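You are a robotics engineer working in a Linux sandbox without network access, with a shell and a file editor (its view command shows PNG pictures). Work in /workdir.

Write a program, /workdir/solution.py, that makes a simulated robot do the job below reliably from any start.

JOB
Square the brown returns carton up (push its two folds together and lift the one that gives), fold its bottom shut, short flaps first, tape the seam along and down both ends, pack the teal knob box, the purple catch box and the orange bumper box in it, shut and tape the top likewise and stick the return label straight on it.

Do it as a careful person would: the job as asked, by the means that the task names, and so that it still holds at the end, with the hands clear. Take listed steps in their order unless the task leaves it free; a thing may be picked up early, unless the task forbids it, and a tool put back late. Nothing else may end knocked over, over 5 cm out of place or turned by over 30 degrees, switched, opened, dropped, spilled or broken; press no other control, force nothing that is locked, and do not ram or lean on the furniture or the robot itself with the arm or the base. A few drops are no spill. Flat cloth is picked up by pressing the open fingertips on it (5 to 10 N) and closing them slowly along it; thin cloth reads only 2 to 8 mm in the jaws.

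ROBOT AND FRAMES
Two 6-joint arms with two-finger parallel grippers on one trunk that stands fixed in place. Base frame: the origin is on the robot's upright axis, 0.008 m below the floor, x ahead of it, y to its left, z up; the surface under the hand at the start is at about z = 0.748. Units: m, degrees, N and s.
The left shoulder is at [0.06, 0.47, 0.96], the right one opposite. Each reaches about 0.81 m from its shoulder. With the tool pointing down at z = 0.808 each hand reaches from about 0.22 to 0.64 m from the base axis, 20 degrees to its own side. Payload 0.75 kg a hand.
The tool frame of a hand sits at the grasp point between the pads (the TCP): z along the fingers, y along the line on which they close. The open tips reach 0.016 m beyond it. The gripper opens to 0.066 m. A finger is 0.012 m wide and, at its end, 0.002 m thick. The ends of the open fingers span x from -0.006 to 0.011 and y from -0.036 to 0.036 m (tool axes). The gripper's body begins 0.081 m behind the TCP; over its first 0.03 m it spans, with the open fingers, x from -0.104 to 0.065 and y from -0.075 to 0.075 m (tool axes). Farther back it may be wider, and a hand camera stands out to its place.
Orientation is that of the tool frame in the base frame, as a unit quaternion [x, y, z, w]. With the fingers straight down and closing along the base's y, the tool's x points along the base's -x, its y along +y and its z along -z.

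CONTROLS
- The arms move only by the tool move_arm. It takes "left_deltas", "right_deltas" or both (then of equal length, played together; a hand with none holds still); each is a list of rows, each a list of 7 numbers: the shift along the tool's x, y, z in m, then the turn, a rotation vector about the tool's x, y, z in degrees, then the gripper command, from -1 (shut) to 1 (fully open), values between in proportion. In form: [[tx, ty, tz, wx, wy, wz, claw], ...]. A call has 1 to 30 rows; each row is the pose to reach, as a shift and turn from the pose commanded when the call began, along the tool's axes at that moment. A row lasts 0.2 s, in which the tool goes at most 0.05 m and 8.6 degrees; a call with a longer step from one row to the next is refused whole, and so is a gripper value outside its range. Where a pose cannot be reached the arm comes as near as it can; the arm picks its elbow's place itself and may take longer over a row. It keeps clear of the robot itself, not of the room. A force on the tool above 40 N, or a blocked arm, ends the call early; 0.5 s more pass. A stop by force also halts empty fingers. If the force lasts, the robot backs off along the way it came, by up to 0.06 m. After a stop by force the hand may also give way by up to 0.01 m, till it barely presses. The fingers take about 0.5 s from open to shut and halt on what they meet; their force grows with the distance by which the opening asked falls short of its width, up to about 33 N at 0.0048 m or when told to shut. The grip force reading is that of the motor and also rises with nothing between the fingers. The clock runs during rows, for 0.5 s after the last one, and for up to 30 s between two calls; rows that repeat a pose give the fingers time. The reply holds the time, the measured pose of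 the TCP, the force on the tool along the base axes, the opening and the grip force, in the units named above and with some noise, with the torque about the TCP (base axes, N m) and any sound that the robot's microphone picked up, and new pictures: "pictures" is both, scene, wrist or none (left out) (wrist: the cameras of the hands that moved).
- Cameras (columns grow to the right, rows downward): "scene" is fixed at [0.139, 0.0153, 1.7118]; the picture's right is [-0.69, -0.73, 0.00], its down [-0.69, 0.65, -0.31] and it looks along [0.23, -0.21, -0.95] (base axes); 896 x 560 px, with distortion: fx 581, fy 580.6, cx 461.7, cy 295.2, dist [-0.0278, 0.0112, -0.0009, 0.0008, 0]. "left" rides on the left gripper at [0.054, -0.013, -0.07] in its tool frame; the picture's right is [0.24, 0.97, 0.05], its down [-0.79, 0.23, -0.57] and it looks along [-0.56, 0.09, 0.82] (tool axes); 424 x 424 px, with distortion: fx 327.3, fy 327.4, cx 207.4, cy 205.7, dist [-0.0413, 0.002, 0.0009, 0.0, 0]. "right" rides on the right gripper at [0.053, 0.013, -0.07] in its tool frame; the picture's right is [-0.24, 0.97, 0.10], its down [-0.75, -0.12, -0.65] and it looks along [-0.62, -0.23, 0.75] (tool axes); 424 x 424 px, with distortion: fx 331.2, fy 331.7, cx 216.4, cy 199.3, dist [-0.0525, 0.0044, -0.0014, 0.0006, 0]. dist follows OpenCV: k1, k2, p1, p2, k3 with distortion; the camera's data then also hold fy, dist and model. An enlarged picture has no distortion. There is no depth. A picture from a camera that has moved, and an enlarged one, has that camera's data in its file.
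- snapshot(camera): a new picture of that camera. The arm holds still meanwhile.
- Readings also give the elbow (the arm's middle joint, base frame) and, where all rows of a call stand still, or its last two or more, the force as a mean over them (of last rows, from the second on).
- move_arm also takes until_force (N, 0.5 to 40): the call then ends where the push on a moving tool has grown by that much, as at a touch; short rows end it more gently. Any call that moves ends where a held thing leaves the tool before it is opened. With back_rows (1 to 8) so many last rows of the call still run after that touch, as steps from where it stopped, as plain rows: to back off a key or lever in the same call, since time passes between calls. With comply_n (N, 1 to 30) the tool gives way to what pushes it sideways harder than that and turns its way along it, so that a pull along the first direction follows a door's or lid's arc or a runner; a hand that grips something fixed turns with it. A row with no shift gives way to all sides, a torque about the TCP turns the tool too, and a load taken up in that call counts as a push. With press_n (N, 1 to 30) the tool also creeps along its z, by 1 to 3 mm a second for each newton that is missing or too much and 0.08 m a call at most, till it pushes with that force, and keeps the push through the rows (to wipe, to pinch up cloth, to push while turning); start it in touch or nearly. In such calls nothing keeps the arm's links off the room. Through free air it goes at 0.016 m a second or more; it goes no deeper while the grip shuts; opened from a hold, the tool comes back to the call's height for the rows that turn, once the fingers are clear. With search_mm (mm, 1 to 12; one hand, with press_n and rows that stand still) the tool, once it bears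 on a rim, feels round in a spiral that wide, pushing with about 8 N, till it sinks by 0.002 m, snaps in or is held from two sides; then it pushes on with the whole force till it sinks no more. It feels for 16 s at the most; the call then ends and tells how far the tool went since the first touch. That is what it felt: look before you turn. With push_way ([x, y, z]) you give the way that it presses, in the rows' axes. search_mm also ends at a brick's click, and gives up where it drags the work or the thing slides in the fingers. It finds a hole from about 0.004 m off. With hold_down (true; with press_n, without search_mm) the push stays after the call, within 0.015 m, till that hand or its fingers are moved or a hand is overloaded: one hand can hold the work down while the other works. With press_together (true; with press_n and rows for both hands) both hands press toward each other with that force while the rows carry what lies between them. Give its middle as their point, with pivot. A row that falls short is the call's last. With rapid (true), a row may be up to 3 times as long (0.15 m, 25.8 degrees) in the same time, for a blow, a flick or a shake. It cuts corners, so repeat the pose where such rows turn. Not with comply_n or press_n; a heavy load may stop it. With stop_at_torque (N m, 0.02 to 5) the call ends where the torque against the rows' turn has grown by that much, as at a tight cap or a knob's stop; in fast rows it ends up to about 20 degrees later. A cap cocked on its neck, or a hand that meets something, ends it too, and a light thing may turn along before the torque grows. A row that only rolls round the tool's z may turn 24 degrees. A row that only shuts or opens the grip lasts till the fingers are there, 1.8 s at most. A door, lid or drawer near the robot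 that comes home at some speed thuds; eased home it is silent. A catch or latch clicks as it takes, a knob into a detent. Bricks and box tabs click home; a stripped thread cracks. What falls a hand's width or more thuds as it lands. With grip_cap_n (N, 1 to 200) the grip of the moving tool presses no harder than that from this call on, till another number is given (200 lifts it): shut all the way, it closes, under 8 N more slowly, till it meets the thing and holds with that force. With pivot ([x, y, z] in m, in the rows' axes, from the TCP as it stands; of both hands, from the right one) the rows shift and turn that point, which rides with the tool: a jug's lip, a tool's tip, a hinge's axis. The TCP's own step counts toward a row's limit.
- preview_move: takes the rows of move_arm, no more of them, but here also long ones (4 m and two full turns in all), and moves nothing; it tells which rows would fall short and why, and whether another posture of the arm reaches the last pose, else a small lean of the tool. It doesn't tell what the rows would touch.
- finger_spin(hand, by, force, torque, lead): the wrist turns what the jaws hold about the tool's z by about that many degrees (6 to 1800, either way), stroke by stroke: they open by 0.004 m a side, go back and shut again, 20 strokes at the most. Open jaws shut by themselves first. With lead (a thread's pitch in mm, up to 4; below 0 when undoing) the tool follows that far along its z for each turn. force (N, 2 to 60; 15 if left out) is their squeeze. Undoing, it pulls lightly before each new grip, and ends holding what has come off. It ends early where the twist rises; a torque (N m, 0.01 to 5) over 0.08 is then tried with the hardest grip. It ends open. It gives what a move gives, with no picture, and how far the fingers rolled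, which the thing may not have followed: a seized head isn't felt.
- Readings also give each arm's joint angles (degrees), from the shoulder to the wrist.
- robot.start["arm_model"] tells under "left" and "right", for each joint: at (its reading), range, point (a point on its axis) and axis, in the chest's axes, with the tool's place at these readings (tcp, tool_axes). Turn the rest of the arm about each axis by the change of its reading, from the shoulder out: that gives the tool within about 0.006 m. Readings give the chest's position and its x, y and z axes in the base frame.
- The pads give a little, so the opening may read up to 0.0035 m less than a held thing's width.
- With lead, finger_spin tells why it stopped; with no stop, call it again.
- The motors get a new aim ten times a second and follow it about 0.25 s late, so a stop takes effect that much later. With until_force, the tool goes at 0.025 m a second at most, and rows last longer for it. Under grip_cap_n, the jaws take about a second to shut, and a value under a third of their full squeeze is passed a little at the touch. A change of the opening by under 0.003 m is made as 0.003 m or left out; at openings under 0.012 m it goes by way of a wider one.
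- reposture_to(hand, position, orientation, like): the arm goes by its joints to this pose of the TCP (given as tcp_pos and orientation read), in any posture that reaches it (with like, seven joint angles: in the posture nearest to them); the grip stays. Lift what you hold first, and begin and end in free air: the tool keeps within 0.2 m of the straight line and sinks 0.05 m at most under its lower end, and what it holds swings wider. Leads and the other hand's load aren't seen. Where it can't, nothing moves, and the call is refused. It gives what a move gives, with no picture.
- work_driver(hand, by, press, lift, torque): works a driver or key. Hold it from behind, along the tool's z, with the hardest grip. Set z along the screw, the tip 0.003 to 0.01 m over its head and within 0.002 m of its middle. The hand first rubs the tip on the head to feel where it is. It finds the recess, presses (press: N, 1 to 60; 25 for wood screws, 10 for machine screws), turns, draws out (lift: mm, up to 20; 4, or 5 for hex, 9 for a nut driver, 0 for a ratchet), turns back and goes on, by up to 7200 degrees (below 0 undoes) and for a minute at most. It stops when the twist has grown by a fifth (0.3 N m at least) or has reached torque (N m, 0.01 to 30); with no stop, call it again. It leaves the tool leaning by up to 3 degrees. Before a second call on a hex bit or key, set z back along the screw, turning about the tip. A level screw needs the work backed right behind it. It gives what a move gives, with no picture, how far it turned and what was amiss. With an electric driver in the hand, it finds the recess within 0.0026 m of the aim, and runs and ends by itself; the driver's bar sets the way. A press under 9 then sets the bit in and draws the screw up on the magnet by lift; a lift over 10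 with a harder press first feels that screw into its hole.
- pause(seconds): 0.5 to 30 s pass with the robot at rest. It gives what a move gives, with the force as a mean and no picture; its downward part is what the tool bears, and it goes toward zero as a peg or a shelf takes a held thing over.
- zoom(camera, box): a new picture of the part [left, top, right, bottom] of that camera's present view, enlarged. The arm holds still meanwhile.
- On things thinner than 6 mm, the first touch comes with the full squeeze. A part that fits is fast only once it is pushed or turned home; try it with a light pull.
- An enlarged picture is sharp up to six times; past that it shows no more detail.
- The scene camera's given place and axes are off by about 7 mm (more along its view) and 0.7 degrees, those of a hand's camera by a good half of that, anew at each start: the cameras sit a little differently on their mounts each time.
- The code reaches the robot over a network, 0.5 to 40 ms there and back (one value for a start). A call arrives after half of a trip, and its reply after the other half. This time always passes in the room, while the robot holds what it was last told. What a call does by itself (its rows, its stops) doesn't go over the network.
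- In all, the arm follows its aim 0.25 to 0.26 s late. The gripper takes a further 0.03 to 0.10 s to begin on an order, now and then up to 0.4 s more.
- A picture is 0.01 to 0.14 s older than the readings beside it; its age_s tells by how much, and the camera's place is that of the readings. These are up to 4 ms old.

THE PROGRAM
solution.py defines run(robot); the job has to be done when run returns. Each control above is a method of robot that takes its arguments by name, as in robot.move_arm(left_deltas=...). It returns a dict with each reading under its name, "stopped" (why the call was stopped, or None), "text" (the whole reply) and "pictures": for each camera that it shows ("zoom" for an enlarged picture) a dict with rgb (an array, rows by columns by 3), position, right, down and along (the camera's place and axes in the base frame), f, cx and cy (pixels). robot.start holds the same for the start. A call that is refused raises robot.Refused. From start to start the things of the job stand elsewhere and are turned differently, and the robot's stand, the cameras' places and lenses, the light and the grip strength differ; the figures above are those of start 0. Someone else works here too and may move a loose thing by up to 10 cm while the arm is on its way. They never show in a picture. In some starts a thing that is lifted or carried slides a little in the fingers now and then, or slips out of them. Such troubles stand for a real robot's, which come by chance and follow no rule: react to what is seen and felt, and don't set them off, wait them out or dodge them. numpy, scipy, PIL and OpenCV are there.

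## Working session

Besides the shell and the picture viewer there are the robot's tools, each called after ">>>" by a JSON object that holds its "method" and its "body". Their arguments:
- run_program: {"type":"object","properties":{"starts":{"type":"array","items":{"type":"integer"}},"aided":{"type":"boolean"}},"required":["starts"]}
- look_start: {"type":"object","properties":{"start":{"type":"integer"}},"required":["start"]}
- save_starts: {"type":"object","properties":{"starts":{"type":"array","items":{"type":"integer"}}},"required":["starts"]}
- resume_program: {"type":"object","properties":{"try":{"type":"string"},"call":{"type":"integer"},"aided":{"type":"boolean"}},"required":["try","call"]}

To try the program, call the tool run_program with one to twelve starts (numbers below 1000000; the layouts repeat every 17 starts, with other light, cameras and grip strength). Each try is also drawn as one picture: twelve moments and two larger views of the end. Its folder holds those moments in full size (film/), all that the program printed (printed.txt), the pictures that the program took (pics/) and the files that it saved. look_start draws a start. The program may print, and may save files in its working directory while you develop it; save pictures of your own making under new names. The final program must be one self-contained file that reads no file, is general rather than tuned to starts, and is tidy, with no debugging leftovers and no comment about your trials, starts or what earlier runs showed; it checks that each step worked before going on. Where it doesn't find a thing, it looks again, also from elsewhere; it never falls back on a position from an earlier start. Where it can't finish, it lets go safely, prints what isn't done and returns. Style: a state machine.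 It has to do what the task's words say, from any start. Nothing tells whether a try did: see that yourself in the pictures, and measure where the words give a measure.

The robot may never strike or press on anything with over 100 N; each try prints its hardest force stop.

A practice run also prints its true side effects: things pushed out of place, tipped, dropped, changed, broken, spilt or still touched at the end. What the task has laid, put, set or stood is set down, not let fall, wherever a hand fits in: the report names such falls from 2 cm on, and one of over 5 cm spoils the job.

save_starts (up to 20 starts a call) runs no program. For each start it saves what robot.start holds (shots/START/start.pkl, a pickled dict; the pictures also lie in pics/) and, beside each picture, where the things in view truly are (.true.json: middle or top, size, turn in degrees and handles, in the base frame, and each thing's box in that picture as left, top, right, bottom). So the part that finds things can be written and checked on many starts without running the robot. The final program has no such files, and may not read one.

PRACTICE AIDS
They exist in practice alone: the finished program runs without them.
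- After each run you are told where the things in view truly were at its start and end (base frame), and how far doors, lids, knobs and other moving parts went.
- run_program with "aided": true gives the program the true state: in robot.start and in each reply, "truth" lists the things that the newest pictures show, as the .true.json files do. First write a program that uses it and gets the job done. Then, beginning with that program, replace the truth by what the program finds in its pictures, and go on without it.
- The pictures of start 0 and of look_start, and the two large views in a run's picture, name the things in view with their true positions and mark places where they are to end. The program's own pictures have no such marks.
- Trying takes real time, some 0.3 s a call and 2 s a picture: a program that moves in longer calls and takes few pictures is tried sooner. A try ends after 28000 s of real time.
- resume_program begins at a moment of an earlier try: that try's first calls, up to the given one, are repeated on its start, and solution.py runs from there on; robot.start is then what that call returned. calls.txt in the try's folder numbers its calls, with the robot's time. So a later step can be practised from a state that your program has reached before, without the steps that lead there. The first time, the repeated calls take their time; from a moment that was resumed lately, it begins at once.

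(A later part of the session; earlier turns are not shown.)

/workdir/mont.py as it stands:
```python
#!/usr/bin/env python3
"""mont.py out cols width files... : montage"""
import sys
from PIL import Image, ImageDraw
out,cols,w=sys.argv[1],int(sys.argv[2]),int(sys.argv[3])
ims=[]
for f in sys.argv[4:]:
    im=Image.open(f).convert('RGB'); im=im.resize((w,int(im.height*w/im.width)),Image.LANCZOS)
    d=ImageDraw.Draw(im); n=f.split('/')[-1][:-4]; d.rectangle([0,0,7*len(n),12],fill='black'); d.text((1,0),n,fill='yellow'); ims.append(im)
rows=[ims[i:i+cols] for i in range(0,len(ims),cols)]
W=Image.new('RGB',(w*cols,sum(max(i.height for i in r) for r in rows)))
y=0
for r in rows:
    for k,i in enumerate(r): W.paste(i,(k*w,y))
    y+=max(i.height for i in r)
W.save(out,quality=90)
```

>>> {"method": "run_program", "body": {"starts": [520,521,522,523,524,525,526,527,530,531,533,536]}}

```text
start 520: the program ran to its end; ended at 1500 s after 708 calls; force stops 0; side effects: none; picture: runs/098_start520/film.png
truly, at the start (base frame, m): brown returns carton middle [0.531, -0.137, 0.748], turned -105.0 degrees; teal knob box middle [0.402, 0.041, 0.764], turned 4.0 degrees; brown returns carton inside top [0.488, -0.126, 0.825], turned -105.0 degrees; purple catch box middle [0.544, 0.079, 0.763], turned -51.0 degrees; orange bumper box middle [0.406, 0.161, 0.761], turned -22.0 degrees; return label middle [0.656, 0.113, 0.822], turned -89.0 degrees; brown returns carton back bottom flap middle [0.406, -0.259, 0.758], turned to 0.0 degrees (shut 90.0, open 0.0); brown returns carton front bottom flap middle [0.445, -0.114, 0.748], turned to 0.0 degrees (shut 90.0, open 0.0); brown returns carton left bottom flap middle [0.458, -0.081, 0.755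], turned to 0.0 degrees (shut 90.0, open 0.0); brown returns carton back wall middle [0.492, -0.282, 0.758], turned to 178.0 degrees (shut 90.0, open 0.0); brown returns carton left wall middle [0.54, -0.103, 0.755], turned to 2.0 degrees (shut 90.0, open 0.0); door panel middle [0.396, 0.278, 0.762], turned -9.0 degrees; brown returns carton back top flap middle [0.577, -0.305, 0.758], turned to 0.0 degrees (shut 90.0, open 0.0); brown returns carton front top flap middle [0.617, -0.16, 0.748], turned to 0.0 degrees (shut 90.0, open 0.0); brown returns carton left top flap middle [0.622, -0.125, 0.755], turned to 0.0 degrees (shut 90.0, open 0.0); door panel middle [0.546, 0.284, 0.762], turned 4.0 degrees
truly, at the end (base frame, m): brown returns carton middle [0.489, -0.107, 0.799], turned -42.0 degrees; return label middle [0.458, -0.141, 0.851], turned -133.0 degrees; brown returns carton back top flap middle [0.414, -0.195, 0.849], turned to 90.4 degrees (shut 90.0, open 0.0); door panel middle [0.396, 0.278, 0.762], turned -9.0 degrees; brown returns carton back wall middle [0.389, -0.224, 0.799], turned to 91.1 degrees (shut 90.0, open 0.0); plain stile middle [0.507, 0.386, 0.757], turned -177.0 degrees; brown returns carton right top flap middle [0.494, -0.215, 0.843], turned to 94.3 degrees (shut 90.0, open 0.0); red tape gun middle [0.551, -0.501, 0.776], turned 10.0 degrees; brown returns carton right wall middle [0.522, -0.24, 0.799], turned to 88.9 degrees (shut 90.0, open 0.0); brown returns carton left top flap middle [0.384, -0.116, 0.845], turned to 91.7 degrees (shut 90.0, open 0.0); brown returns carton back bottom flap middle [0.414, -0.195, 0.748], turned to 90.0 degrees (shut 90.0, open 0.0); brown returns carton front top flap middle [0.464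, -0.136, 0.849], turned to 90.4 degrees (shut 90.0, open 0.0); door panel middle [0.546, 0.284, 0.762], turned 4.0 degrees
truly, parts that move: brown returns carton back bottom flap turns from 90 (shut) to 0 (open) degrees: 0 at the start, -3.6 to 90.5 on the way, 90 at the end; brown returns carton front bottom flap turns from 90 (shut) to 0 (open) degrees: 0 at the start, -2.5 to 90.6 on the way, 90 at the end; brown returns carton left bottom flap turns from 90 (shut) to 0 (open) degrees: 0 at the start, 0 to 163.8 on the way, 89.7 at the end; brown returns carton back wall turns from 90 (shut) to 0 (open) degrees: 178 at the start, 45 to 178 on the way, 91.1 at the end; brown returns carton left wall turns from 90 (shut) to 0 (open) degrees: 2 at the start, 2 to 135 on the way, 88.9 at the end; brown returns carton back top flap turns from 90 (shut) to 0 (open) degrees: 0 at the start, -2.7 to 90.5 on the way, 90.4 at the end; brown returns carton front top flap turns from 90 (shut) to 0 (open) degrees: 0 at the start, -4.5 to 90.7 on the way, 90.4 at the end; brown returns carton left top flap turns from 90 (shut) to 0 (open) degrees: 0 at the start, -0.9 to 153 on the way, 91.7 at the end
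Setback in MAKE_ROOM: the fingers have come down on the teal knob box
Setback in CREASE_SHORT: a short flap has sprung back
Setback in PACK: the fingers have come down on the teal knob box
Setback in CHECK_TAPE: some tape is missing

start 521: the program ran to its end; ended at 1264 s after 570 calls; force stops 0; side effects: none; picture: runs/098_start521/film.png
truly, at the start (base frame, m): brown returns carton middle [0.408, -0.138, 0.744], turned -84.0 degrees; teal knob box middle [0.297, 0.094, 0.76], turned 6.0 degrees; brown returns carton inside top [0.364, -0.143, 0.821], turned -84.0 degrees; purple catch box middle [0.41, 0.083, 0.759], turned -66.0 degrees; orange bumper box middle [0.362, 0.172, 0.757], turned 0.0 degrees; return label middle [0.521, 0.112, 0.817], turned -82.0 degrees; brown returns carton left bottom flap middle [0.32, -0.112, 0.75], turned to 0.0 degrees (shut 90.0, open 0.0); brown returns carton front bottom flap middle [0.32, -0.148, 0.744], turned to 0.0 degrees (shut 90.0, open 0.0); brown returns carton left wall middle [0.404, -0.104, 0.75], turned to 2.0 degrees (shut 90.0, open 0.0); brown returns carton back bottom flap middle [0.335, -0.297, 0.753], turned to 0.0 degrees (shut 90.0, open 0.0); brown returns carton back wall middle [0.424, -0.287, 0.753], turned to 178.0 degrees (shut 90.0, open 0.0); brown returns carton left top flap middle [0.489, -0.095, 0.75], turned to 0.0 degrees (shut 90.0, open 0.0); door panel middle [0.331, 0.259, 0.757], turned -4.0 degrees; brown returns carton front top flap middle [0.496, -0.129, 0.744], turned to 0.0 degrees (shut 90.0, open 0.0); brown returns carton back top flap middle [0.512, -0.278, 0.753], turned to 0.0 degrees (shut 90.0, open 0.0); door panel middle [0.459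, 0.253, 0.757], turned 7.0 degrees
truly, at the end (base frame, m): brown returns carton middle [0.414, -0.106, 0.794], turned -35.0 degrees; return label middle [0.385, -0.142, 0.847], turned -126.0 degrees; plain stile middle [0.408, 0.373, 0.752], turned 177.0 degrees; locking bar middle [0.345, 0.625, 0.751], turned -87.0 degrees; red tape gun middle [0.378, -0.464, 0.771], turned -25.0 degrees; door panel middle [0.331, 0.259, 0.757], turned -4.0 degrees; door panel middle [0.459, 0.253, 0.757], turned 7.0 degrees
truly, parts that move: brown returns carton left bottom flap turns from 90 (shut) to 0 (open) degrees: 0 at the start, 0 to 162.8 on the way, 89.7 at the end; brown returns carton front bottom flap turns from 90 (shut) to 0 (open) degrees: 0 at the start, 0 to 90.8 on the way, 90 at the end; brown returns carton left wall turns from 90 (shut) to 0 (open) degrees: 2 at the start, 2 to 135 on the way, 89 at the end; brown returns carton back bottom flap turns from 90 (shut) to 0 (open) degrees: 0 at the start, -5.5 to 90.7 on the way, 90 at the end; brown returns carton back wall turns from 90 (shut) to 0 (open) degrees: 178 at the start, 45 to 178 on the way, 91 at the end; brown returns carton left top flap turns from 90 (shut) to 0 (open) degrees: 0 at the start, 0 to 165.2 on the way, 93.9 at the end; brown returns carton front top flap turns from 90 (shut) to 0 (open) degrees: 0 at the start, -0.6 to 90.8 on the way, 90.4 at the end; brown returns carton back top flap turns from 90 (shut) to 0 (open) degrees: 0 at the start, -7.7 to 90.6 on the way, 90.5 at the end

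start 522: the program ran to its end; ended at 1286 s after 591 calls; force stops 0; side effects: none; picture: runs/098_start522/film.png
truly, at the start (base frame, m): brown returns carton middle [0.362, -0.17, 0.744], turned -81.0 degrees; teal knob box middle [0.317, 0.003, 0.76], turned -27.0 degrees; brown returns carton inside top [0.318, -0.177, 0.82], turned -81.0 degrees; purple catch box middle [0.426, 0.005, 0.759], turned 91.0 degrees; orange bumper box middle [0.33, 0.119, 0.757], turned -157.0 degrees; return label middle [0.581, 0.072, 0.817], turned -84.0 degrees; brown returns carton left bottom flap middle [0.273, -0.149, 0.75], turned to 0.0 degrees (shut 90.0, open 0.0); brown returns carton left wall middle [0.356, -0.135, 0.75], turned to 2.0 degrees (shut 90.0, open 0.0); brown returns carton front bottom flap middle [0.274, -0.184, 0.744], turned to 0.0 degrees (shut 90.0, open 0.0); door panel middle [0.326, 0.207, 0.757], turned 4.0 degrees; brown returns carton back bottom flap middle [0.298, -0.332, 0.753], turned to 0.0 degrees (shut 90.0, open 0.0); brown returns carton left top flap middle [0.44, -0.121, 0.75], turned to 0.0 degrees (shut 90.0, open 0.0); brown returns carton back wall middle [0.386, -0.318, 0.753], turned to 178.0 degrees (shut 90.0, open 0.0); brown returns carton front top flap middle [0.45, -0.155, 0.744], turned to 0.0 degrees (shut 90.0, open 0.0); brown returns carton back top flap middle [0.474, -0.303, 0.753], turned to 0.0 degrees (shut 90.0, open 0.0); door panel middle [0.474, 0.215, 0.757], turned 15.0 degrees
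truly, at the end (base frame, m): brown returns carton middle [0.427, -0.105, 0.794], turned -37.0 degrees; return label middle [0.399, -0.14, 0.847], turned -128.0 degrees; locking bar middle [0.28, 0.501, 0.751], turned -91.0 degrees; red tape gun middle [0.465, -0.514, 0.771], turned -7.0 degrees; plain stile middle [0.429, 0.314, 0.752], turned -176.0 degrees; door panel middle [0.326, 0.207, 0.757], turned 4.0 degrees; brown returns carton back wall middle [0.336, -0.229, 0.794], turned to 90.4 degrees (shut 90.0, open 0.0); brown returns carton back top flap middle [0.359, -0.198, 0.844], turned to 90.6 degrees (shut 90.0, open 0.0); brown returns carton right top flap middle [0.441, -0.211, 0.837], turned to 95.6 degrees (shut 90.0, open 0.0); door panel middle [0.474, 0.215, 0.757], turned 15.0 degrees; brown returns carton right wall middle [0.471, -0.234, 0.794], turned to 89.6 degrees (shut 90.0, open 0.0)
truly, parts that move: brown returns carton left bottom flap turns from 90 (shut) to 0 (open) degrees: 0 at the start, 0 to 161.8 on the way, 89.7 at the end; brown returns carton left wall turns from 90 (shut) to 0 (open) degrees: 2 at the start, 2 to 135 on the way, 89.6 at the end; brown returns carton front bottom flap turns from 90 (shut) to 0 (open) degrees: 0 at the start, -2.6 to 91 on the way, 90 at the end; brown returns carton back bottom flap turns from 90 (shut) to 0 (open) degrees: 0 at the start, -5.8 to 90.6 on the way, 90 at the end; brown returns carton left top flap turns from 90 (shut) to 0 (open) degrees: 0 at the start, -1.5 to 162 on the way, 94.7 at the end; brown returns carton back wall turns from 90 (shut) to 0 (open) degrees: 178 at the start, 45 to 178 on the way, 90.4 at the end; brown returns carton front top flap turns from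 90 (shut) to 0 (open) degrees: 0 at the start, -7.1 to 90.8 on the way, 90.2 at the end; brown returns carton back top flap turns from 90 (shut) to 0 (open) degrees: 0 at the start, -2.5 to 90.9 on the way, 90.6 at the end
Setback in CREASE_SHORT: a short flap has sprung back

start 523: the program ran to its end; ended at 1167 s after 502 calls; force stops 0; side effects: none; picture: runs/098_start523/film.png
truly, at the start (base frame, m): teal knob box middle [0.383, 0.149, 0.757], turned -165.0 degrees; brown returns carton inside top [0.385, -0.127, 0.816], turned -95.0 degrees; purple catch box middle [0.495, 0.078, 0.756], turned -95.0 degrees; orange bumper box middle [0.374, 0.044, 0.754], turned 146.0 degrees; return label middle [0.609, 0.075, 0.813], turned -86.0 degrees; door panel middle [0.387, 0.247, 0.753], turned 9.0 degrees; brown returns carton back bottom flap middle [0.328, -0.272, 0.749], turned to 0.0 degrees (shut 90.0, open 0.0); brown returns carton back wall middle [0.417, -0.28, 0.749], turned to 178.0 degrees (shut 90.0, open 0.0); door panel middle [0.528, 0.264, 0.753], turned 4.0 degrees; brown returns carton front bottom flap middle [0.341, -0.123, 0.74], turned to 0.0 degrees (shut 90.0, open 0.0); brown returns carton left bottom flap middle [0.348, -0.088, 0.746], turned to 0.0 degrees (shut 90.0, open 0.0); brown returns carton left wall middle [0.432, -0.095, 0.746], turned to 2.0 degrees (shut 90.0, open 0.0); brown returns carton back top flap middle [0.505, -0.287, 0.749], turned to 0.0 degrees (shut 90.0, open 0.0); label feeder middle [0.635, 0.077, 0.775], turned -86.0 degrees; brown returns carton front top flap middle [0.518, -0.138, 0.74], turned to 0.0 degrees (shut 90.0, open 0.0); plain stile middle [0.508,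 0.356, 0.747], turned 179.0 degrees
truly, at the end (base frame, m): brown returns carton middle [0.487, -0.088, 0.79], turned -40.0 degrees; teal knob box middle [0.471, -0.148, 0.763], turned -130.0 degrees; brown returns carton inside top [0.438, -0.147, 0.746], turned -40.0 degrees; purple catch box middle [0.425, -0.113, 0.763], turned -130.0 degrees; orange bumper box middle [0.6, -0.059, 0.754], turned 83.0 degrees; return label middle [0.609, 0.075, 0.813], turned -86.0 degrees; brown returns carton back top flap middle [0.39, -0.208, 0.879], turned to -0.6 degrees (shut 90.0, open 0.0); red tape gun middle [0.493, -0.486, 0.767], turned 48.0 degrees; locking bar middle [0.372, 0.664, 0.747], turned -101.0 degrees; brown returns carton back wall middle [0.39, -0.208, 0.79], turned to 91.3 degrees (shut 90.0, open 0.0); door panel middle [0.387, 0.247, 0.753], turned 9.0 degrees; brown returns carton right top flap middle [0.524, -0.22, 0.875], turned to 0.0 degrees (shut 90.0, open 0.0); plain stile middle [0.508, 0.356, 0.747], turned 179.0 degrees; brown returns carton left top flap middle [0.353, -0.075, 0.875], turned to -1.5 degrees (shut 90.0, open 0.0); brown returns carton right wall middle [0.524, -0.22, 0.79], turned to 88.7 degrees (shut 90.0, open 0.0); brown returns carton back bottom flap middle [0.415, -0.178, 0.74], turned to 90.2 degrees (shut 90.0, open 0.0)
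truly, parts that move: brown returns carton back bottom flap turns from 90 (shut) to 0 (open) degrees: 0 at the start, -3.8 to 90.4 on the way, 90.2 at the end; brown returns carton back wall turns from 90 (shut) to 0 (open) degrees: 178 at the start, 45 to 178 on the way, 91.3 at the end; brown returns carton front bottom flap turns from 90 (shut) to 0 (open) degrees: 0 at the start, -2.4 to 90.5 on the way, 90.2 at the end; brown returns carton left bottom flap turns from 90 (shut) to 0 (open) degrees: 0 at the start, -0.1 to 151.6 on the way, 89.8 at the end; brown returns carton left wall turns from 90 (shut) to 0 (open) degrees: 2 at the start, 2 to 135 on the way, 88.7 at the end; brown returns carton back top flap turns from 90 (shut) to 0 (open) degrees: 0 at the start, -6.2 to 2.3 on the way, -0.6 at the end; brown returns carton front top flap turns from 90 (shut) to 0 (open) degrees: 0 at the start, -0.3 to 4.2 on the way, 1.3 at the end; brown returns carton left top flap turns from 90 (shut) to 0 (open) degrees: 0 at the start, -4.1 to 1.3 on the way, -1.5 at the end
Setback in PACK: the move was stopped: stopped in row 5 (left hand): the held thing left the tool; the commanded pose is now the measured one
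Setback in PACK: a place is beyond the right arm's reach
Setback in PACK: a place is beyond the right arm's reach
Setback in PACK: a place is beyond the right arm's reach
Setback in PACK: a place is beyond the right arm's reach
Setback in PACK: a place is beyond the right arm's reach
Setback in PACK: a place is beyond the right arm's reach
Setback in PACK: a place is beyond the right arm's reach
Setback in PACK: a place is beyond the right arm's reach
Setback in PACK: a place is beyond the right arm's reach
Setback in PACK: a place is beyond the right arm's reach
Not done: packing the orange bumper box, taping the top shut, sticking the return label on straight

start 524: the program ran to its end; ended at 1224 s after 564 calls; force stops 0; side effects: none; picture: runs/098_start524/film.png
truly, at the start (base frame, m): brown returns carton middle [0.415, -0.106, 0.744], turned -89.0 degrees; teal knob box middle [0.327, 0.061, 0.761], turned -16.0 degrees; brown returns carton inside top [0.371, -0.107, 0.821], turned -89.0 degrees; purple catch box middle [0.414, 0.151, 0.76], turned 84.0 degrees; orange bumper box middle [0.304, 0.163, 0.758], turned -74.0 degrees; return label middle [0.534, 0.127, 0.818], turned -89.0 degrees; brown returns carton left bottom flap middle [0.329, -0.073, 0.751], turned to 0.0 degrees (shut 90.0, open 0.0); brown returns carton front bottom flap middle [0.326, -0.108, 0.744], turned to 0.0 degrees (shut 90.0, open 0.0); brown returns carton left wall middle [0.414, -0.071, 0.751], turned to 2.0 degrees (shut 90.0, open 0.0); brown returns carton back bottom flap middle [0.33, -0.258, 0.753], turned to 0.0 degrees (shut 90.0, open 0.0); door panel middle [0.32, 0.292, 0.758], turned 1.0 degrees; brown returns carton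 back wall middle [0.419, -0.256, 0.753], turned to 178.0 degrees (shut 90.0, open 0.0); brown returns carton left top flap middle [0.499, -0.069, 0.751], turned to 0.0 degrees (shut 90.0, open 0.0); brown returns carton front top flap middle [0.504, -0.104, 0.744], turned to 0.0 degrees (shut 90.0, open 0.0); brown returns carton back top flap middle [0.508, -0.254, 0.753], turned to 0.0 degrees (shut 90.0, open 0.0); door panel middle [0.456, 0.295, 0.758], turned 1.0 degrees
truly, at the end (base frame, m): brown returns carton middle [0.407, -0.103, 0.795], turned -36.0 degrees; return label middle [0.376, -0.138, 0.847], turned -127.0 degrees; locking bar middle [0.303, 0.598, 0.752], turned -95.0 degrees; plain stile middle [0.427, 0.394, 0.752], turned -179.0 degrees; door panel middle [0.32, 0.292, 0.758], turned 1.0 degrees; red tape gun middle [0.452, -0.485, 0.772], turned 63.0 degrees; door panel middle [0.456, 0.295, 0.758], turned 1.0 degrees; brown returns carton back wall middle [0.318, -0.228, 0.795], turned to 91.0 degrees (shut 90.0, open 0.0); brown returns carton back top flap middle [0.341, -0.198, 0.845], turned to 90.4 degrees (shut 90.0, open 0.0); brown returns carton right top flap middle [0.422, -0.21, 0.839], turned to 93.8 degrees (shut 90.0, open 0.0); brown returns carton right wall middle [0.453, -0.232, 0.795], turned to 89.0 degrees (shut 90.0, open 0.0)
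truly, parts that move: brown returns carton left bottom flap turns from 90 (shut) to 0 (open) degrees: 0 at the start, 0 to 157.1 on the way, 89.7 at the end; brown returns carton front bottom flap turns from 90 (shut) to 0 (open) degrees: 0 at the start, 0 to 90.4 on the way, 90 at the end; brown returns carton left wall turns from 90 (shut) to 0 (open) degrees: 2 at the start, 2 to 135 on the way, 89 at the end; brown returns carton back bottom flap turns from 90 (shut) to 0 (open) degrees: 0 at the start, -4.8 to 90.4 on the way, 90 at the end; brown returns carton back wall turns from 90 (shut) to 0 (open) degrees: 178 at the start, 45 to 178 on the way, 91 at the end; brown returns carton left top flap turns from 90 (shut) to 0 (open) degrees: 0 at the start, -3.9 to 158.4 on the way, 91.3 at the end; brown returns carton front top flap turns from 90 (shut) to 0 (open) degrees: 0 at the start, -2.1 to 90.7 on the way, 90.4 at the end; brown returns carton back top flap turns from 90 (shut) to 0 (open) degrees: 0 at the start, -2.8 to 90.5 on the way, 90.4 at the end

start 525: the program ran to its end; ended at 1332 s after 607 calls; force stops 0; side effects: none; picture: runs/098_start525/film.png
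truly, at the start (base frame, m): brown returns carton middle [0.355, -0.208, 0.735], turned -88.0 degrees; teal knob box middle [0.283, -0.061, 0.752], turned -6.0 degrees; brown returns carton inside top [0.311, -0.21, 0.812], turned -88.0 degrees; purple catch box middle [0.351, 0.067, 0.751], turned 96.0 degrees; orange bumper box middle [0.232, 0.035, 0.749], turned 102.0 degrees; return label middle [0.474, 0.025, 0.808], turned -88.0 degrees; brown returns carton back top flap middle [0.448, -0.356, 0.744], turned to 0.0 degrees (shut 90.0, open 0.0); brown returns carton back wall middle [0.359, -0.358, 0.744], turned to 178.0 degrees (shut 90.0, open 0.0); brown returns carton left bottom flap middle [0.269, -0.176, 0.742], turned to 0.0 degrees (shut 90.0, open 0.0); brown returns carton left wall middle [0.354, -0.173, 0.742], turned to 2.0 degrees (shut 90.0, open 0.0); carton leaflet middle [0.661, -0.275, 0.866], turned -88.0 degrees; door panel middle [0.26, 0.189, 0.748], turned 2.0 degrees; label feeder middle [0.5, 0.025, 0.771], turned -88.0 degrees; brown returns carton front bottom flap middle [0.266, -0.211, 0.735], turned to 0.0 degrees (shut 90.0, open 0.0); red tape gun middle [0.386, -0.567, 0.762], turned 34.0 degrees; brown returns carton front top flap middle [0.444, -0.206, 0.735], turned to 0.0 degrees (shut 90.0, open 0.0)
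truly, at the end (base frame, m): brown returns carton middle [0.42, -0.093, 0.786], turned -38.0 degrees; return label middle [0.392, -0.127, 0.838], turned -129.0 degrees; locking bar middle [0.236, 0.554, 0.743], turned -85.0 degrees; red tape gun middle [0.382, -0.572, 0.762], turned 35.0 degrees; plain stile middle [0.367, 0.292, 0.743], turned -178.0 degrees; door panel middle [0.26, 0.189, 0.748], turned 2.0 degrees; brown returns carton back wall middle [0.327, -0.216, 0.786], turned to 90.6 degrees (shut 90.0, open 0.0); brown returns carton back top flap middle [0.35, -0.185, 0.836], turned to 90.4 degrees (shut 90.0, open 0.0); door panel middle [0.4, 0.201, 0.748], turned 2.0 degrees; brown returns carton right top flap middle [0.432, -0.199, 0.83], turned to 93.0 degrees (shut 90.0, open 0.0); door leaflet middle [0.639, 0.544, 0.866], turned -88.0 degrees
truly, parts that move: brown returns carton back top flap turns from 90 (shut) to 0 (open) degrees: 0 at the start, -4 to 90.5 on the way, 90.4 at the end; brown returns carton back wall turns from 90 (shut) to 0 (open) degrees: 178 at the start, 45 to 178 on the way, 90.6 at the end; brown returns carton left bottom flap turns from 90 (shut) to 0 (open) degrees: 0 at the start, -0.2 to 140.4 on the way, 89.7 at the end; brown returns carton left wall turns from 90 (shut) to 0 (open) degrees: 2 at the start, 2 to 135 on the way, 89.4 at the end; brown returns carton front bottom flap turns from 90 (shut) to 0 (open) degrees: 0 at the start, -0.3 to 91.2 on the way, 90 at the end; brown returns carton front top flap turns from 90 (shut) to 0 (open) degrees: 0 at the start, -6.8 to 90.6 on the way, 90.4 at the end; brown returns carton back bottom flap turns from 90 (shut) to 0 (open) degrees: 0 at the start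, -3.4 to 90.4 on the way, 90 at the end; brown returns carton left top flap turns from 90 (shut) to 0 (open) degrees: 0 at the start, -5.5 to 157.7 on the way, 91.2 at the end
Setback in CHECK_TAPE: some tape is missing

start 526: the program ran to its end; ended at 1254 s after 576 calls; force stops 0; side effects: none; picture: runs/098_start526/film.png
truly, at the start (base frame, m): brown returns carton middle [0.386, -0.131, 0.734], turned -92.0 degrees; teal knob box middle [0.36, 0.196, 0.751], turned -174.0 degrees; brown returns carton inside top [0.341, -0.129, 0.81], turned -92.0 degrees; purple catch box middle [0.487, 0.065, 0.75], turned -75.0 degrees; orange bumper box middle [0.358, 0.101, 0.748], turned -2.0 degrees; return label middle [0.621, 0.108, 0.807], turned -99.0 degrees; brown returns carton back wall middle [0.381, -0.281, 0.743], turned to 178.0 degrees (shut 90.0, open 0.0); brown returns carton back bottom flap middle [0.293, -0.278, 0.743], turned to 0.0 degrees (shut 90.0, open 0.0); brown returns carton front bottom flap middle [0.297, -0.128, 0.734], turned to 0.0 degrees (shut 90.0, open 0.0); brown returns carton back top flap middle [0.47, -0.283, 0.743], turned to 0.0 degrees (shut 90.0, open 0.0); brown returns carton left wall middle [0.387, -0.096, 0.74], turned to 2.0 degrees (shut 90.0, open 0.0); brown returns carton left bottom flap middle [0.302, -0.093, 0.74], turned to 0.0 degrees (shut 90.0, open 0.0); brown returns carton front top flap middle [0.475, -0.133, 0.734], turned to 0.0 degrees (shut 90.0, open 0.0); brown returns carton left top flap middle [0.472, -0.098, 0.74], turned to 0.0 degrees (shut 90.0, open 0.0); door panel middle [0.386, 0.292, 0.747], turned -2.0 degrees; red tape gun middle [0.463, -0.461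, 0.761], turned -4.0 degrees
truly, at the end (base frame, m): brown returns carton middle [0.431, -0.106, 0.784], turned -35.0 degrees; return label middle [0.4, -0.142, 0.837], turned -127.0 degrees; locking bar middle [0.374, 0.612, 0.742], turned -87.0 degrees; door panel middle [0.386, 0.292, 0.747], turned -2.0 degrees; red tape gun middle [0.463, -0.462, 0.761], turned -2.0 degrees; plain stile middle [0.5, 0.387, 0.741], turned 178.0 degrees; brown returns carton back wall middle [0.344, -0.232, 0.784], turned to 90.3 degrees (shut 90.0, open 0.0); brown returns carton back top flap middle [0.366, -0.201, 0.835], turned to 90.4 degrees (shut 90.0, open 0.0); brown returns carton right top flap middle [0.448, -0.211, 0.829], turned to 92.8 degrees (shut 90.0, open 0.0); door panel middle [0.556, 0.287, 0.747], turned -14.0 degrees
truly, parts that move: brown returns carton back wall turns from 90 (shut) to 0 (open) degrees: 178 at the start, 45 to 178 on the way, 90.3 at the end; brown returns carton back bottom flap turns from 90 (shut) to 0 (open) degrees: 0 at the start, -6.1 to 90.6 on the way, 90 at the end; brown returns carton front bottom flap turns from 90 (shut) to 0 (open) degrees: 0 at the start, 0 to 90.7 on the way, 90 at the end; brown returns carton back top flap turns from 90 (shut) to 0 (open) degrees: 0 at the start, -2.5 to 90.5 on the way, 90.4 at the end; brown returns carton left wall turns from 90 (shut) to 0 (open) degrees: 2 at the start, 2 to 135 on the way, 89.7 at the end; brown returns carton left bottom flap turns from 90 (shut) to 0 (open) degrees: 0 at the start, 0 to 161.4 on the way, 89.7 at the end; brown returns carton front top flap turns from 90 (shut) to 0 (open) degrees: 0 at the start, -0.3 to 90.7 on the way, 90.3 at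 the end; brown returns carton left top flap turns from 90 (shut) to 0 (open) degrees: 0 at the start, -3.9 to 154.9 on the way, 90.7 at the end

start 527: the program ran to its end; ended at 1227 s after 569 calls; force stops 0; side effects: none; picture: runs/098_start527/film.png
truly, at the start (base frame, m): brown returns carton middle [0.357, -0.201, 0.75], turned -76.0 degrees; teal knob box middle [0.276, 0.021, 0.766], turned 25.0 degrees; brown returns carton inside top [0.313, -0.212, 0.826], turned -76.0 degrees; purple catch box middle [0.389, 0.064, 0.765], turned 85.0 degrees; orange bumper box middle [0.256, 0.129, 0.763], turned 48.0 degrees; return label middle [0.53, 0.081, 0.823], turned -108.0 degrees; brown returns carton left wall middle [0.348, -0.167, 0.756], turned to 2.0 degrees (shut 90.0, open 0.0); brown returns carton left bottom flap middle [0.266, -0.188, 0.756], turned to 0.0 degrees (shut 90.0, open 0.0); brown returns carton left top flap middle [0.43, -0.146, 0.756], turned to 0.0 degrees (shut 90.0, open 0.0); brown returns carton front bottom flap middle [0.27, -0.223, 0.75], turned to 0.0 degrees (shut 90.0, open 0.0); brown returns carton front top flap middle [0.443, -0.179, 0.75], turned to 0.0 degrees (shut 90.0, open 0.0); brown returns carton back wall middle [0.393, -0.346, 0.759], turned to 178.0 degrees (shut 90.0, open 0.0); brown returns carton back bottom flap middle [0.307, -0.368, 0.759], turned to 0.0 degrees (shut 90.0, open 0.0); brown returns carton back top flap middle [0.479, -0.325, 0.759], turned to 0.0 degrees (shut 90.0, open 0.0); door panel middle [0.26, 0.218, 0.763], turned 4.0 degrees; door panel middle [0.395, 0.228, 0.763], turned 4.0 degrees
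truly, at the end (base frame, m): brown returns carton middle [0.416, -0.136, 0.8], turned -35.0 degrees; return label middle [0.386, -0.173, 0.853], turned -127.0 degrees; locking bar middle [0.221, 0.51, 0.758], turned -97.0 degrees; plain stile middle [0.362, 0.326, 0.757], turned -176.0 degrees; door panel middle [0.26, 0.218, 0.763], turned 4.0 degrees; door panel middle [0.395, 0.228, 0.763], turned 4.0 degrees; door leaflet middle [0.621, 0.592, 0.88], turned -86.0 degrees
truly, parts that move: brown returns carton left wall turns from 90 (shut) to 0 (open) degrees: 2 at the start, 2 to 135 on the way, 89.3 at the end; brown returns carton left bottom flap turns from 90 (shut) to 0 (open) degrees: 0 at the start, -0.1 to 158.5 on the way, 89.7 at the end; brown returns carton left top flap turns from 90 (shut) to 0 (open) degrees: 0 at the start, -1.7 to 159.1 on the way, 91.5 at the end; brown returns carton front bottom flap turns from 90 (shut) to 0 (open) degrees: 0 at the start, 0 to 90.6 on the way, 90 at the end; brown returns carton front top flap turns from 90 (shut) to 0 (open) degrees: 0 at the start, -2.4 to 90.8 on the way, 90.3 at the end; brown returns carton back wall turns from 90 (shut) to 0 (open) degrees: 178 at the start, 45 to 178 on the way, 90.7 at the end; brown returns carton back bottom flap turns from 90 (shut) to 0 (open) degrees: 0 at the start, -4.7 to 90.5 on the way, 90 at the end; brown returns carton back top flap turns from 90 (shut) to 0 (open) degrees: 0 at the start, -2.5 to 90.5 on the way, 90.4 at the end
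Setback in TAKE_GUN: the move was stopped: stopped in row 8 (right hand): the held thing left the tool; the commanded pose is now the measured one

start 530: the program ran to its end; ended at 1436 s after 647 calls; force stops 0; side effects: none; picture: runs/098_start530/film.png
truly, at the start (base frame, m): teal knob box middle [0.303, 0.136, 0.759], turned 157.0 degrees; brown returns carton inside top [0.276, -0.11, 0.82], turned -77.0 degrees; purple catch box middle [0.405, 0.107, 0.758], turned 60.0 degrees; orange bumper box middle [0.362, 0.21, 0.756], turned 170.0 degrees; return label middle [0.514, 0.079, 0.816], turned -92.0 degrees; door panel middle [0.457, 0.273, 0.756], turned -5.0 degrees; door panel middle [0.322, 0.286, 0.756], turned -5.0 degrees; label feeder middle [0.54, 0.079, 0.779], turned -92.0 degrees; press-in hinge middle [0.56, 0.221, 0.779], turned -60.0 degrees; brown returns carton left wall middle [0.312, -0.066, 0.75], turned to 2.0 degrees (shut 90.0, open 0.0); brown returns carton left bottom flap middle [0.229, -0.085, 0.75], turned to 0.0 degrees (shut 90.0, open 0.0); brown returns carton back wall middle [0.353, -0.246, 0.752], turned to 178.0 degrees (shut 90.0, open 0.0); brown returns carton left top flap middle [0.395, -0.047, 0.75], turned to 0.0 degrees (shut 90.0, open 0.0); brown returns carton front bottom flap middle [0.233, -0.12, 0.743], turned to 0.0 degrees (shut 90.0, open 0.0); brown returns carton front top flap middle [0.406, -0.08, 0.743], turned to 0.0 degrees (shut 90.0, open 0.0); plain stile middle [0.463, 0.353, 0.751], turned 174.0 degrees
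truly, at the end (base frame, m): brown returns carton middle [0.424, -0.103, 0.794], turned -35.0 degrees; return label middle [0.393, -0.14, 0.846], turned -127.0 degrees; red tape gun middle [0.35, -0.465, 0.77], turned 47.0 degrees; door panel middle [0.321, 0.287, 0.756], turned -5.0 degrees; locking bar middle [0.343, 0.648, 0.75], turned -88.0 degrees; plain stile middle [0.463, 0.353, 0.751], turned 174.0 degrees; door panel middle [0.457, 0.273, 0.756], turned -5.0 degrees; brown returns carton back wall middle [0.337, -0.23, 0.794], turned to 90.9 degrees (shut 90.0, open 0.0); brown returns carton back top flap middle [0.359, -0.199, 0.844], turned to 90.3 degrees (shut 90.0, open 0.0); brown returns carton right top flap middle [0.44, -0.209, 0.838], turned to 93.5 degrees (shut 90.0, open 0.0)
truly, parts that move: brown returns carton left wall turns from 90 (shut) to 0 (open) degrees: 2 at the start, 2 to 135 on the way, 89.1 at the end; brown returns carton left bottom flap turns from 90 (shut) to 0 (open) degrees: 0 at the start, 0 to 156 on the way, 89.7 at the end; brown returns carton back wall turns from 90 (shut) to 0 (open) degrees: 178 at the start, 45 to 178 on the way, 90.9 at the end; brown returns carton left top flap turns from 90 (shut) to 0 (open) degrees: 0 at the start, -1.5 to 157.3 on the way, 90 at the end; brown returns carton front bottom flap turns from 90 (shut) to 0 (open) degrees: 0 at the start, -6.1 to 90.5 on the way, 90 at the end; brown returns carton front top flap turns from 90 (shut) to 0 (open) degrees: 0 at the start, -1.7 to 90.3 on the way, 90 at the end; brown returns carton back bottom flap turns from 90 (shut) to 0 (open) degrees: 0 at the start, -9 to 90.5 on the way, 90 at the end; brown returns carton back top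 flap turns from 90 (shut) to 0 (open) degrees: 0 at the start, -3.1 to 90.5 on the way, 90.3 at the end
Setback in CHECK_TAPE: some tape is missing

start 531: the program ran to its end; ended at 1344 s after 608 calls; force stops 0; side effects: none; picture: runs/098_start531/film.png
truly, at the start (base frame, m): brown returns carton middle [0.31, -0.05, 0.745], turned -73.0 degrees; teal knob box middle [0.284, 0.172, 0.763], turned 9.0 degrees; brown returns carton inside top [0.268, -0.064, 0.822], turned -73.0 degrees; purple catch box middle [0.388, 0.172, 0.762], turned 98.0 degrees; orange bumper box middle [0.332, 0.28, 0.76], turned -87.0 degrees; return label middle [0.512, 0.198, 0.819], turned -79.0 degrees; brown returns carton left wall middle [0.3, -0.017, 0.752], turned to 2.0 degrees (shut 90.0, open 0.0); brown returns carton back wall middle [0.355, -0.193, 0.754], turned to 178.0 degrees (shut 90.0, open 0.0); brown returns carton front top flap middle [0.395, -0.023, 0.745], turned to 0.0 degrees (shut 90.0, open 0.0); brown returns carton left top flap middle [0.381, 0.009, 0.752], turned to 0.0 degrees (shut 90.0, open 0.0); brown returns carton back top flap middle [0.44, -0.166, 0.754], turned to 0.0 degrees (shut 90.0, open 0.0); brown returns carton front bottom flap middle [0.226, -0.077, 0.745], turned to 0.0 degrees (shut 90.0, open 0.0); brown returns carton left bottom flap middle [0.219, -0.042, 0.752], turned to 0.0 degrees (shut 90.0, open 0.0); brown returns carton back bottom flap middle [0.271, -0.22, 0.754], turned to 0.0 degrees (shut 90.0, open 0.0); label feeder middle [0.537, 0.203, 0.781], turned -79.0 degrees; door panel middle [0.434, 0.365, 0.758], turned 14.0 degrees
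truly, at the end (base frame, m): brown returns carton middle [0.413, -0.089, 0.796], turned -36.0 degrees; return label middle [0.384, -0.123, 0.849], turned -127.0 degrees; door panel middle [0.284, 0.373, 0.758], turned -9.0 degrees; red tape gun middle [0.383, -0.411, 0.772], turned 34.0 degrees; plain stile middle [0.403, 0.462, 0.753], turned 180.0 degrees; door panel middle [0.434, 0.365, 0.758], turned 14.0 degrees; brown returns carton back top flap middle [0.347, -0.183, 0.846], turned to 90.3 degrees (shut 90.0, open 0.0); brown returns carton back wall middle [0.325, -0.215, 0.796], turned to 90.6 degrees (shut 90.0, open 0.0); brown returns carton right top flap middle [0.429, -0.195, 0.84], turned to 94.0 degrees (shut 90.0, open 0.0); press-in hinge middle [0.547, 0.386, 0.784], turned -58.0 degrees; brown returns carton right wall middle [0.46, -0.217, 0.796], turned to 89.4 degrees (shut 90.0, open 0.0); brown returns carton left top flap middle [0.31, -0.109, 0.843], turned to 90.0 degrees (shut 90.0, open 0.0); brown returns carton front top flap middle [0.391, -0.12, 0.847], turned to 89.9 degrees (shut 90.0, open 0.0)
truly, parts that move: brown returns carton left wall turns from 90 (shut) to 0 (open) degrees: 2 at the start, 2 to 135 on the way, 89.4 at the end; brown returns carton back wall turns from 90 (shut) to 0 (open) degrees: 178 at the start, 45 to 178 on the way, 90.6 at the end; brown returns carton front top flap turns from 90 (shut) to 0 (open) degrees: 0 at the start, -0.1 to 90.6 on the way, 89.9 at the end; brown returns carton left top flap turns from 90 (shut) to 0 (open) degrees: 0 at the start, -4.2 to 136.4 on the way, 90 at the end; brown returns carton back top flap turns from 90 (shut) to 0 (open) degrees: 0 at the start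, -2.4 to 90.8 on the way, 90.3 at the end; brown returns carton front bottom flap turns from 90 (shut) to 0 (open) degrees: 0 at the start, 0 to 90.6 on the way, 90 at the end; brown returns carton left bottom flap turns from 90 (shut) to 0 (open) degrees: 0 at the start, 0 to 160.5 on the way, 89.7 at the end; brown returns carton back bottom flap turns from 90 (shut) to 0 (open) degrees: 0 at the start, -3.1 to 90.5 on the way, 90 at the end

start 533: the program ran to its end; ended at 1279 s after 574 calls; force stops 0; side effects: none; picture: runs/098_start533/film.png
truly, at the start (base frame, m): brown returns carton middle [0.324, -0.192, 0.738], turned -87.0 degrees; teal knob box middle [0.315, 0.145, 0.754], turned 77.0 degrees; brown returns carton inside top [0.28, -0.194, 0.815], turned -87.0 degrees; purple catch box middle [0.397, 0.051, 0.753], turned 78.0 degrees; orange bumper box middle [0.281, 0.025, 0.751], turned -21.0 degrees; return label middle [0.514, 0.051, 0.812], turned -90.0 degrees; brown returns carton back top flap middle [0.421, -0.337, 0.747], turned to 0.0 degrees (shut 90.0, open 0.0); brown returns carton back wall middle [0.332, -0.341, 0.747], turned to 178.0 degrees (shut 90.0, open 0.0); label feeder middle [0.54, 0.051, 0.774], turned -90.0 degrees; door panel middle [0.449, 0.227, 0.751], turned -8.0 degrees; carton leaflet middle [0.657, -0.272, 0.869], turned -94.0 degrees; door panel middle [0.311, 0.254, 0.751], turned -9.0 degrees; red tape gun middle [0.345, -0.519, 0.765], turned -9.0 degrees; brown returns carton front top flap middle [0.413, -0.187, 0.738], turned to 0.0 degrees (shut 90.0, open 0.0); brown returns carton back bottom flap middle [0.243, -0.346, 0.747], turned to 0.0 degrees (shut 90.0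, open 0.0); brown returns carton left wall middle [0.323, -0.157, 0.745], turned to 2.0 degrees (shut 90.0, open 0.0)
truly, at the end (base frame, m): brown returns carton middle [0.427, -0.112, 0.789], turned -38.0 degrees; return label middle [0.397, -0.147, 0.841], turned -130.0 degrees; red tape gun middle [0.349, -0.51, 0.765], turned -2.0 degrees; locking bar middle [0.365, 0.572, 0.746], turned -98.0 degrees; plain stile middle [0.429, 0.338, 0.747], turned 175.0 degrees; door panel middle [0.311, 0.254, 0.751], turned -9.0 degrees; brown returns carton back wall middle [0.337, -0.236, 0.789], turned to 91.6 degrees (shut 90.0, open 0.0); brown returns carton back top flap middle [0.36, -0.206, 0.839], turned to 90.5 degrees (shut 90.0, open 0.0); door panel middle [0.449, 0.227, 0.751], turned -8.0 degrees; brown returns carton right top flap middle [0.44, -0.219, 0.832], turned to 95.3 degrees (shut 90.0, open 0.0)
truly, parts that move: brown returns carton back top flap turns from 90 (shut) to 0 (open) degrees: 0 at the start, -9.5 to 90.6 on the way, 90.5 at the end; brown returns carton back wall turns from 90 (shut) to 0 (open) degrees: 178 at the start, 45 to 178 on the way, 91.6 at the end; brown returns carton front top flap turns from 90 (shut) to 0 (open) degrees: 0 at the start, -1.8 to 90.8 on the way, 90.4 at the end; brown returns carton back bottom flap turns from 90 (shut) to 0 (open) degrees: 0 at the start, -4.6 to 90.5 on the way, 90 at the end; brown returns carton left wall turns from 90 (shut) to 0 (open) degrees: 2 at the start, 2 to 135 on the way, 88.4 at the end; brown returns carton left top flap turns from 90 (shut) to 0 (open) degrees: 0 at the start, -0.2 to 172 on the way, 93.1 at the end; brown returns carton left bottom flap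 turns from 90 (shut) to 0 (open) degrees: 0 at the start, 0 to 158.6 on the way, 89.7 at the end; brown returns carton front bottom flap turns from 90 (shut) to 0 (open) degrees: 0 at the start, 0 to 90.6 on the way, 90 at the end

start 536: the program ran to its end; ended at 1279 s after 582 calls; force stops 0; side effects: none; picture: runs/098_start536/film.png
truly, at the start (base frame, m): brown returns carton middle [0.319, -0.143, 0.752], turned -79.0 degrees; teal knob box middle [0.265, 0.038, 0.768], turned 31.0 degrees; brown returns carton inside top [0.275, -0.151, 0.828], turned -79.0 degrees; purple catch box middle [0.44, 0.148, 0.767], turned -107.0 degrees; orange bumper box middle [0.31, 0.184, 0.765], turned -117.0 degrees; return label middle [0.561, 0.104, 0.825], turned -99.0 degrees; brown returns carton left top flap middle [0.396, -0.093, 0.758], turned to 0.0 degrees (shut 90.0, open 0.0); brown returns carton left wall middle [0.312, -0.109, 0.758], turned to 2.0 degrees (shut 90.0, open 0.0); door panel middle [0.321, 0.315, 0.765], turned -19.0 degrees; brown returns carton left bottom flap middle [0.229, -0.124, 0.758], turned to 0.0 degrees (shut 90.0, open 0.0); label feeder middle [0.587, 0.1, 0.787], turned -99.0 degrees; brown returns carton front top flap middle [0.406, -0.126, 0.752], turned to 0.0 degrees (shut 90.0, open 0.0); brown returns carton front bottom flap middle [0.232, -0.16, 0.752], turned to 0.0 degrees (shut 90.0, open 0.0); door panel middle [0.487, 0.284, 0.765], turned -31.0 degrees; brown returns carton back wall middle [0.347, -0.29, 0.761], turned to 178.0 degrees (shut 90.0, open 0.0); brown returns carton back top flap middle [0.434, -0.274, 0.761], turned to 0.0 degrees (shut 90.0, open 0.0)
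truly, at the end (base frame, m): brown returns carton middle [0.407, -0.093, 0.802], turned -34.0 degrees; return label middle [0.378, -0.131, 0.855], turned -126.0 degrees; red tape gun middle [0.392, -0.491, 0.779], turned 31.0 degrees; door panel middle [0.321, 0.315, 0.765], turned -19.0 degrees; locking bar middle [0.339, 0.676, 0.76], turned -101.0 degrees; plain stile middle [0.472, 0.406, 0.759], turned 163.0 degrees; door panel middle [0.487, 0.284, 0.765], turned -31.0 degrees; brown returns carton back wall middle [0.323, -0.221, 0.802], turned to 90.7 degrees (shut 90.0, open 0.0); brown returns carton back top flap middle [0.344, -0.19, 0.853], turned to 90.5 degrees (shut 90.0, open 0.0); brown returns carton right top flap middle [0.426, -0.199, 0.846], turned to 93.9 degrees (shut 90.0, open 0.0); brown returns carton right wall middle [0.457, -0.22, 0.802], turned to 89.3 degrees (shut 90.0, open 0.0)
truly, parts that move: brown returns carton left top flap turns from 90 (shut) to 0 (open) degrees: 0 at the start, -2.9 to 164.6 on the way, 93.8 at the end; brown returns carton left wall turns from 90 (shut) to 0 (open) degrees: 2 at the start, 2 to 135 on the way, 89.3 at the end; brown returns carton left bottom flap turns from 90 (shut) to 0 (open) degrees: 0 at the start, 0 to 172 on the way, 89.7 at the end; brown returns carton front top flap turns from 90 (shut) to 0 (open) degrees: 0 at the start, -0.1 to 90.9 on the way, 90.5 at the end; brown returns carton front bottom flap turns from 90 (shut) to 0 (open) degrees: 0 at the start, -8.5 to 90.6 on the way, 90 at the end; brown returns carton back wall turns from 90 (shut) to 0 (open) degrees: 178 at the start, 45 to 178 on the way, 90.7 at the end; brown returns carton back top flap turns from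 90 (shut) to 0 (open) degrees: 0 at the start, -2.9 to 90.6 on the way, 90.5 at the end; brown returns carton back bottom flap turns from 90 (shut) to 0 (open) degrees: 0 at the start, -11.5 to 90.5 on the way, 90 at the end
Setback in PACK: the fingers have come down on the teal knob box
```

```bash
cd /workdir; sed -n 1,70p src/p8_boxes.py; sed -n '/^def put_box_back/,$p' src/p8_boxes.py; python3 mont.py v/a.jpg 2 600 $(ls runs/098_start523/film/* | tail -2)
```

```text
# ---------------------------------------------------------------- moving and packing the boxes

# A hold on a box: the hand's azimuth from the box's length, its pitch and its lean to the side.
TABLE_HOLDS = [(end, pitch, sway) for sway in (0, 9, -9, 16, -16) for pitch in (90, 80, 70, 55) for end in (0, 180)]
PACKING_HOLDS = [(0, 65, 0), (180, 65, 0)]
PACKED_END = 0.048  # along the carton; a box beyond it would keep the far flap from being creased
FINGER_ROOM = 0.007  # between two packed boxes
BOX_LIFT = 0.048  # that takes a box clear of the others
HAND_ROOM = 0.05  # between the carton and a box, for that to be picked up


def box_waypoint(box, hold, params=None):
    """The open hand astride a box, a little beyond its middle if it leans."""
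    body, = box.model(box.params if params is None else params).slabs
    end, pitch, sway = hold
    local = (body.half[0] - 0.032) * (pitch < 70) * heading(end) + (body.half[2] - 0.015) * Z
    return Waypoint(body.centre + body.axes @ local, body.axes @ aim(end, pitch) @ turn(0, sway), OPEN)


def box_path(box, hold, height, params=None, claw=OPEN):
    astride = box_waypoint(box, hold, params)._replace(claw=claw)
    return [moved(astride, height * Z), moved(astride, 0.03 * Z), astride]


def hold_ease(mover, hand, box, hold, params=None):
    astride = box_waypoint(box, hold, params)
    return min(mover.ease(hand, [astride], (box.name, TABLE, FLAT, "unknown")) + 0.3,
               mover.ease(hand, [moved(astride, 0.02 * Z), moved(astride, 0.08 * Z)], (box.name,)))


def packing_hold(mover, box, params=None):
    """The right hand's easiest hold for packing a box, and how easy it is."""
    return easiest(PACKING_HOLDS, lambda hold: hold_ease(mover, RIGHT, box, hold, params))


def pick_box(bench, hand, box, choose_hold):
    """Grips a box and lifts it just clear of the others."""
    mover = bench.mover
    bench.approach(box.name, lambda: {hand: box_path(box, choose_hold(), 0.06)})
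    hold = choose_hold()
    require(hold_ease(mover, hand, box, hold) > -0.1, f"the {box.name} has come to lie out of the {hand} hand's reach")
    astride, (body,) = box_waypoint(box, hold), box.slabs
    mover.travel(**{hand: box_path(box, hold, 0.06)})
    mover.go(0.05, 2, **{hand: [moved(astride, 0.03 * Z), astride]})
    LOG("  astride", mover.error(hand))
    require(mover.error(hand)[2] < 0.01, f"the fingers have come down on the {box.name}")
    mover.grip(hand, SHUT, 6, grip_cap_n=14)
    centres = body.centre + np.outer((-0.6, 0, 0.6), body.half[0] * body.axes[:, 0])
    local = (centres - astride.place) @ astride.axes
    box.hold = hold
    bench.lift(hand, Cargo(box.name, 2 * body.half[1], 1, np.c_[local, [0.03] * 3], local[1]), BOX_LIFT)


def set_box_down(bench, hand, box, params):
    """Lowers the held box to where `params` have it, and rises clear of it."""
    mover = bench.mover
    down = box_waypoint(box, box.hold, params)._replace(claw=SHUT)
    mover.check_hold(hand)
    mover.go(0.06, 2, **{hand: [moved(down, BOX_LIFT * Z), down]})
    TRACE(mover, bench, True, down.place)
    require(mover.error(hand)[2] < 0.017, f"the {box.name} has come down on something")
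    if mover.error(hand)[2] > 0.006:
        mover.shift(0.04, **{hand: -0.6 * mover.error(hand) * Z})
    mover.check_hold(hand)
    mover.grip(hand, claw_for(mover.opening(hand) + 0.006), 3, grip_cap_n=200)
    mover.arms[hand].cargo, box.params = EMPTY, params
    bench.note(box.name)
    mover.shift(0.08, **{hand: BOX_LIFT * Z})


def put_box_back(bench, hand):
    box = bench.things[bench.mover.arms[hand].cargo.name]
    bench.mover.travel(**{hand: box_path(box, box.hold, BOX_LIFT, claw=SHUT)})
    set_box_down(bench, hand, box, box.params)


def slot_for(bench, box, aside=1):
    """The held box in the carton: the first two lie across its floor, `aside` of the middle, the third on them."""
    carton = bench.things[CARTON]
    teal, purple = (bench.things[name].slabs[0].half for name in (TEAL, PURPLE))
    along, up = {TEAL: (PACKED_END - teal[1], 0.003),
                 PURPLE: (PACKED_END - 2 * teal[1] - FINGER_ROOM - purple[1], 0.007),
                 ORANGE: (-0.002, 2 * teal[2] + 0.003)}[box.name]
    middle = carton.top(aside * along, HALF_WIDTH - 0.009 - box.slabs[0].half[0])
    return vec(*middle[:2], carton.yaw + 90 - box.hold[0], bench.table + 2 * BOARD + up, box.params[4])


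def entry_path(bench, box):
    """The way of the held box down the carton's middle, where the hand passes between the flaps' edges."""
    carton, slot = bench.things[CARTON], slot_for(bench, box, aside=0)
    down = box_waypoint(box, box.hold, slot)._replace(claw=SHUT)
    to_rim = carton.top(up=FLAP) - pose_of(slot)[0]
    return [moved(down, to_rim + 0.025 * Z), moved(down, to_rim - 0.02 * Z), moved(down, (to_rim[2] - 0.05) * Z),
            moved(down, BOX_LIFT * Z)]


def pack_box(bench, box):
    mover = bench.mover

    def handy(params=None):
        return packing_hold(mover, box, params)[1]

    def inside():
        return distance_to(bench.things[CARTON].footprint(0), box.pose[0]) < 0

    if inside():  # it has slipped out of the fingers there, and lies in the carton unless it is seen beside it
        with contextlib.suppress(Setback):
            bench.look(box.name, step_back=True)
        if inside():
            return
    if handy() < 0.5 and not shift_box(bench, box, handy, 0.25):
        later = BOXES[BOXES.index(box.name) + 1:]
        in_the_way = {name: mover.obstacles.pop(name) for name in later}
        body, = box.model(free_spot(bench, box, handy)[0]).slabs
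        mover.obstacles.update(in_the_way)
        clear_boxes(bench, [grown(body, 0.015)], later)
        require(shift_box(bench, box, handy), f"there is no free spot for the {box.name}")
    pick_box(bench, RIGHT, box, lambda: packing_hold(mover, box)[0])
    bench.look(CARTON, [LEFT], step_back=True)
    way_in = bench.approach(CARTON, lambda: {RIGHT: entry_path(bench, box)}, [LEFT])[RIGHT]
    mover.go(0.06, 2, right=way_in[:2])
    require(mover.error(RIGHT)[2] < 0.012, f"the {box.name} does not go into the carton")
    mover.go(0.06, right=way_in[2:])
    bench.glance(CARTON, [LEFT])
    set_box_down(bench, RIGHT, box, slot_for(bench, box))
    mover.go(0.08, right=[waypoint._replace(claw=mover.arms[RIGHT].claw) for waypoint in way_in[::-1]])
```

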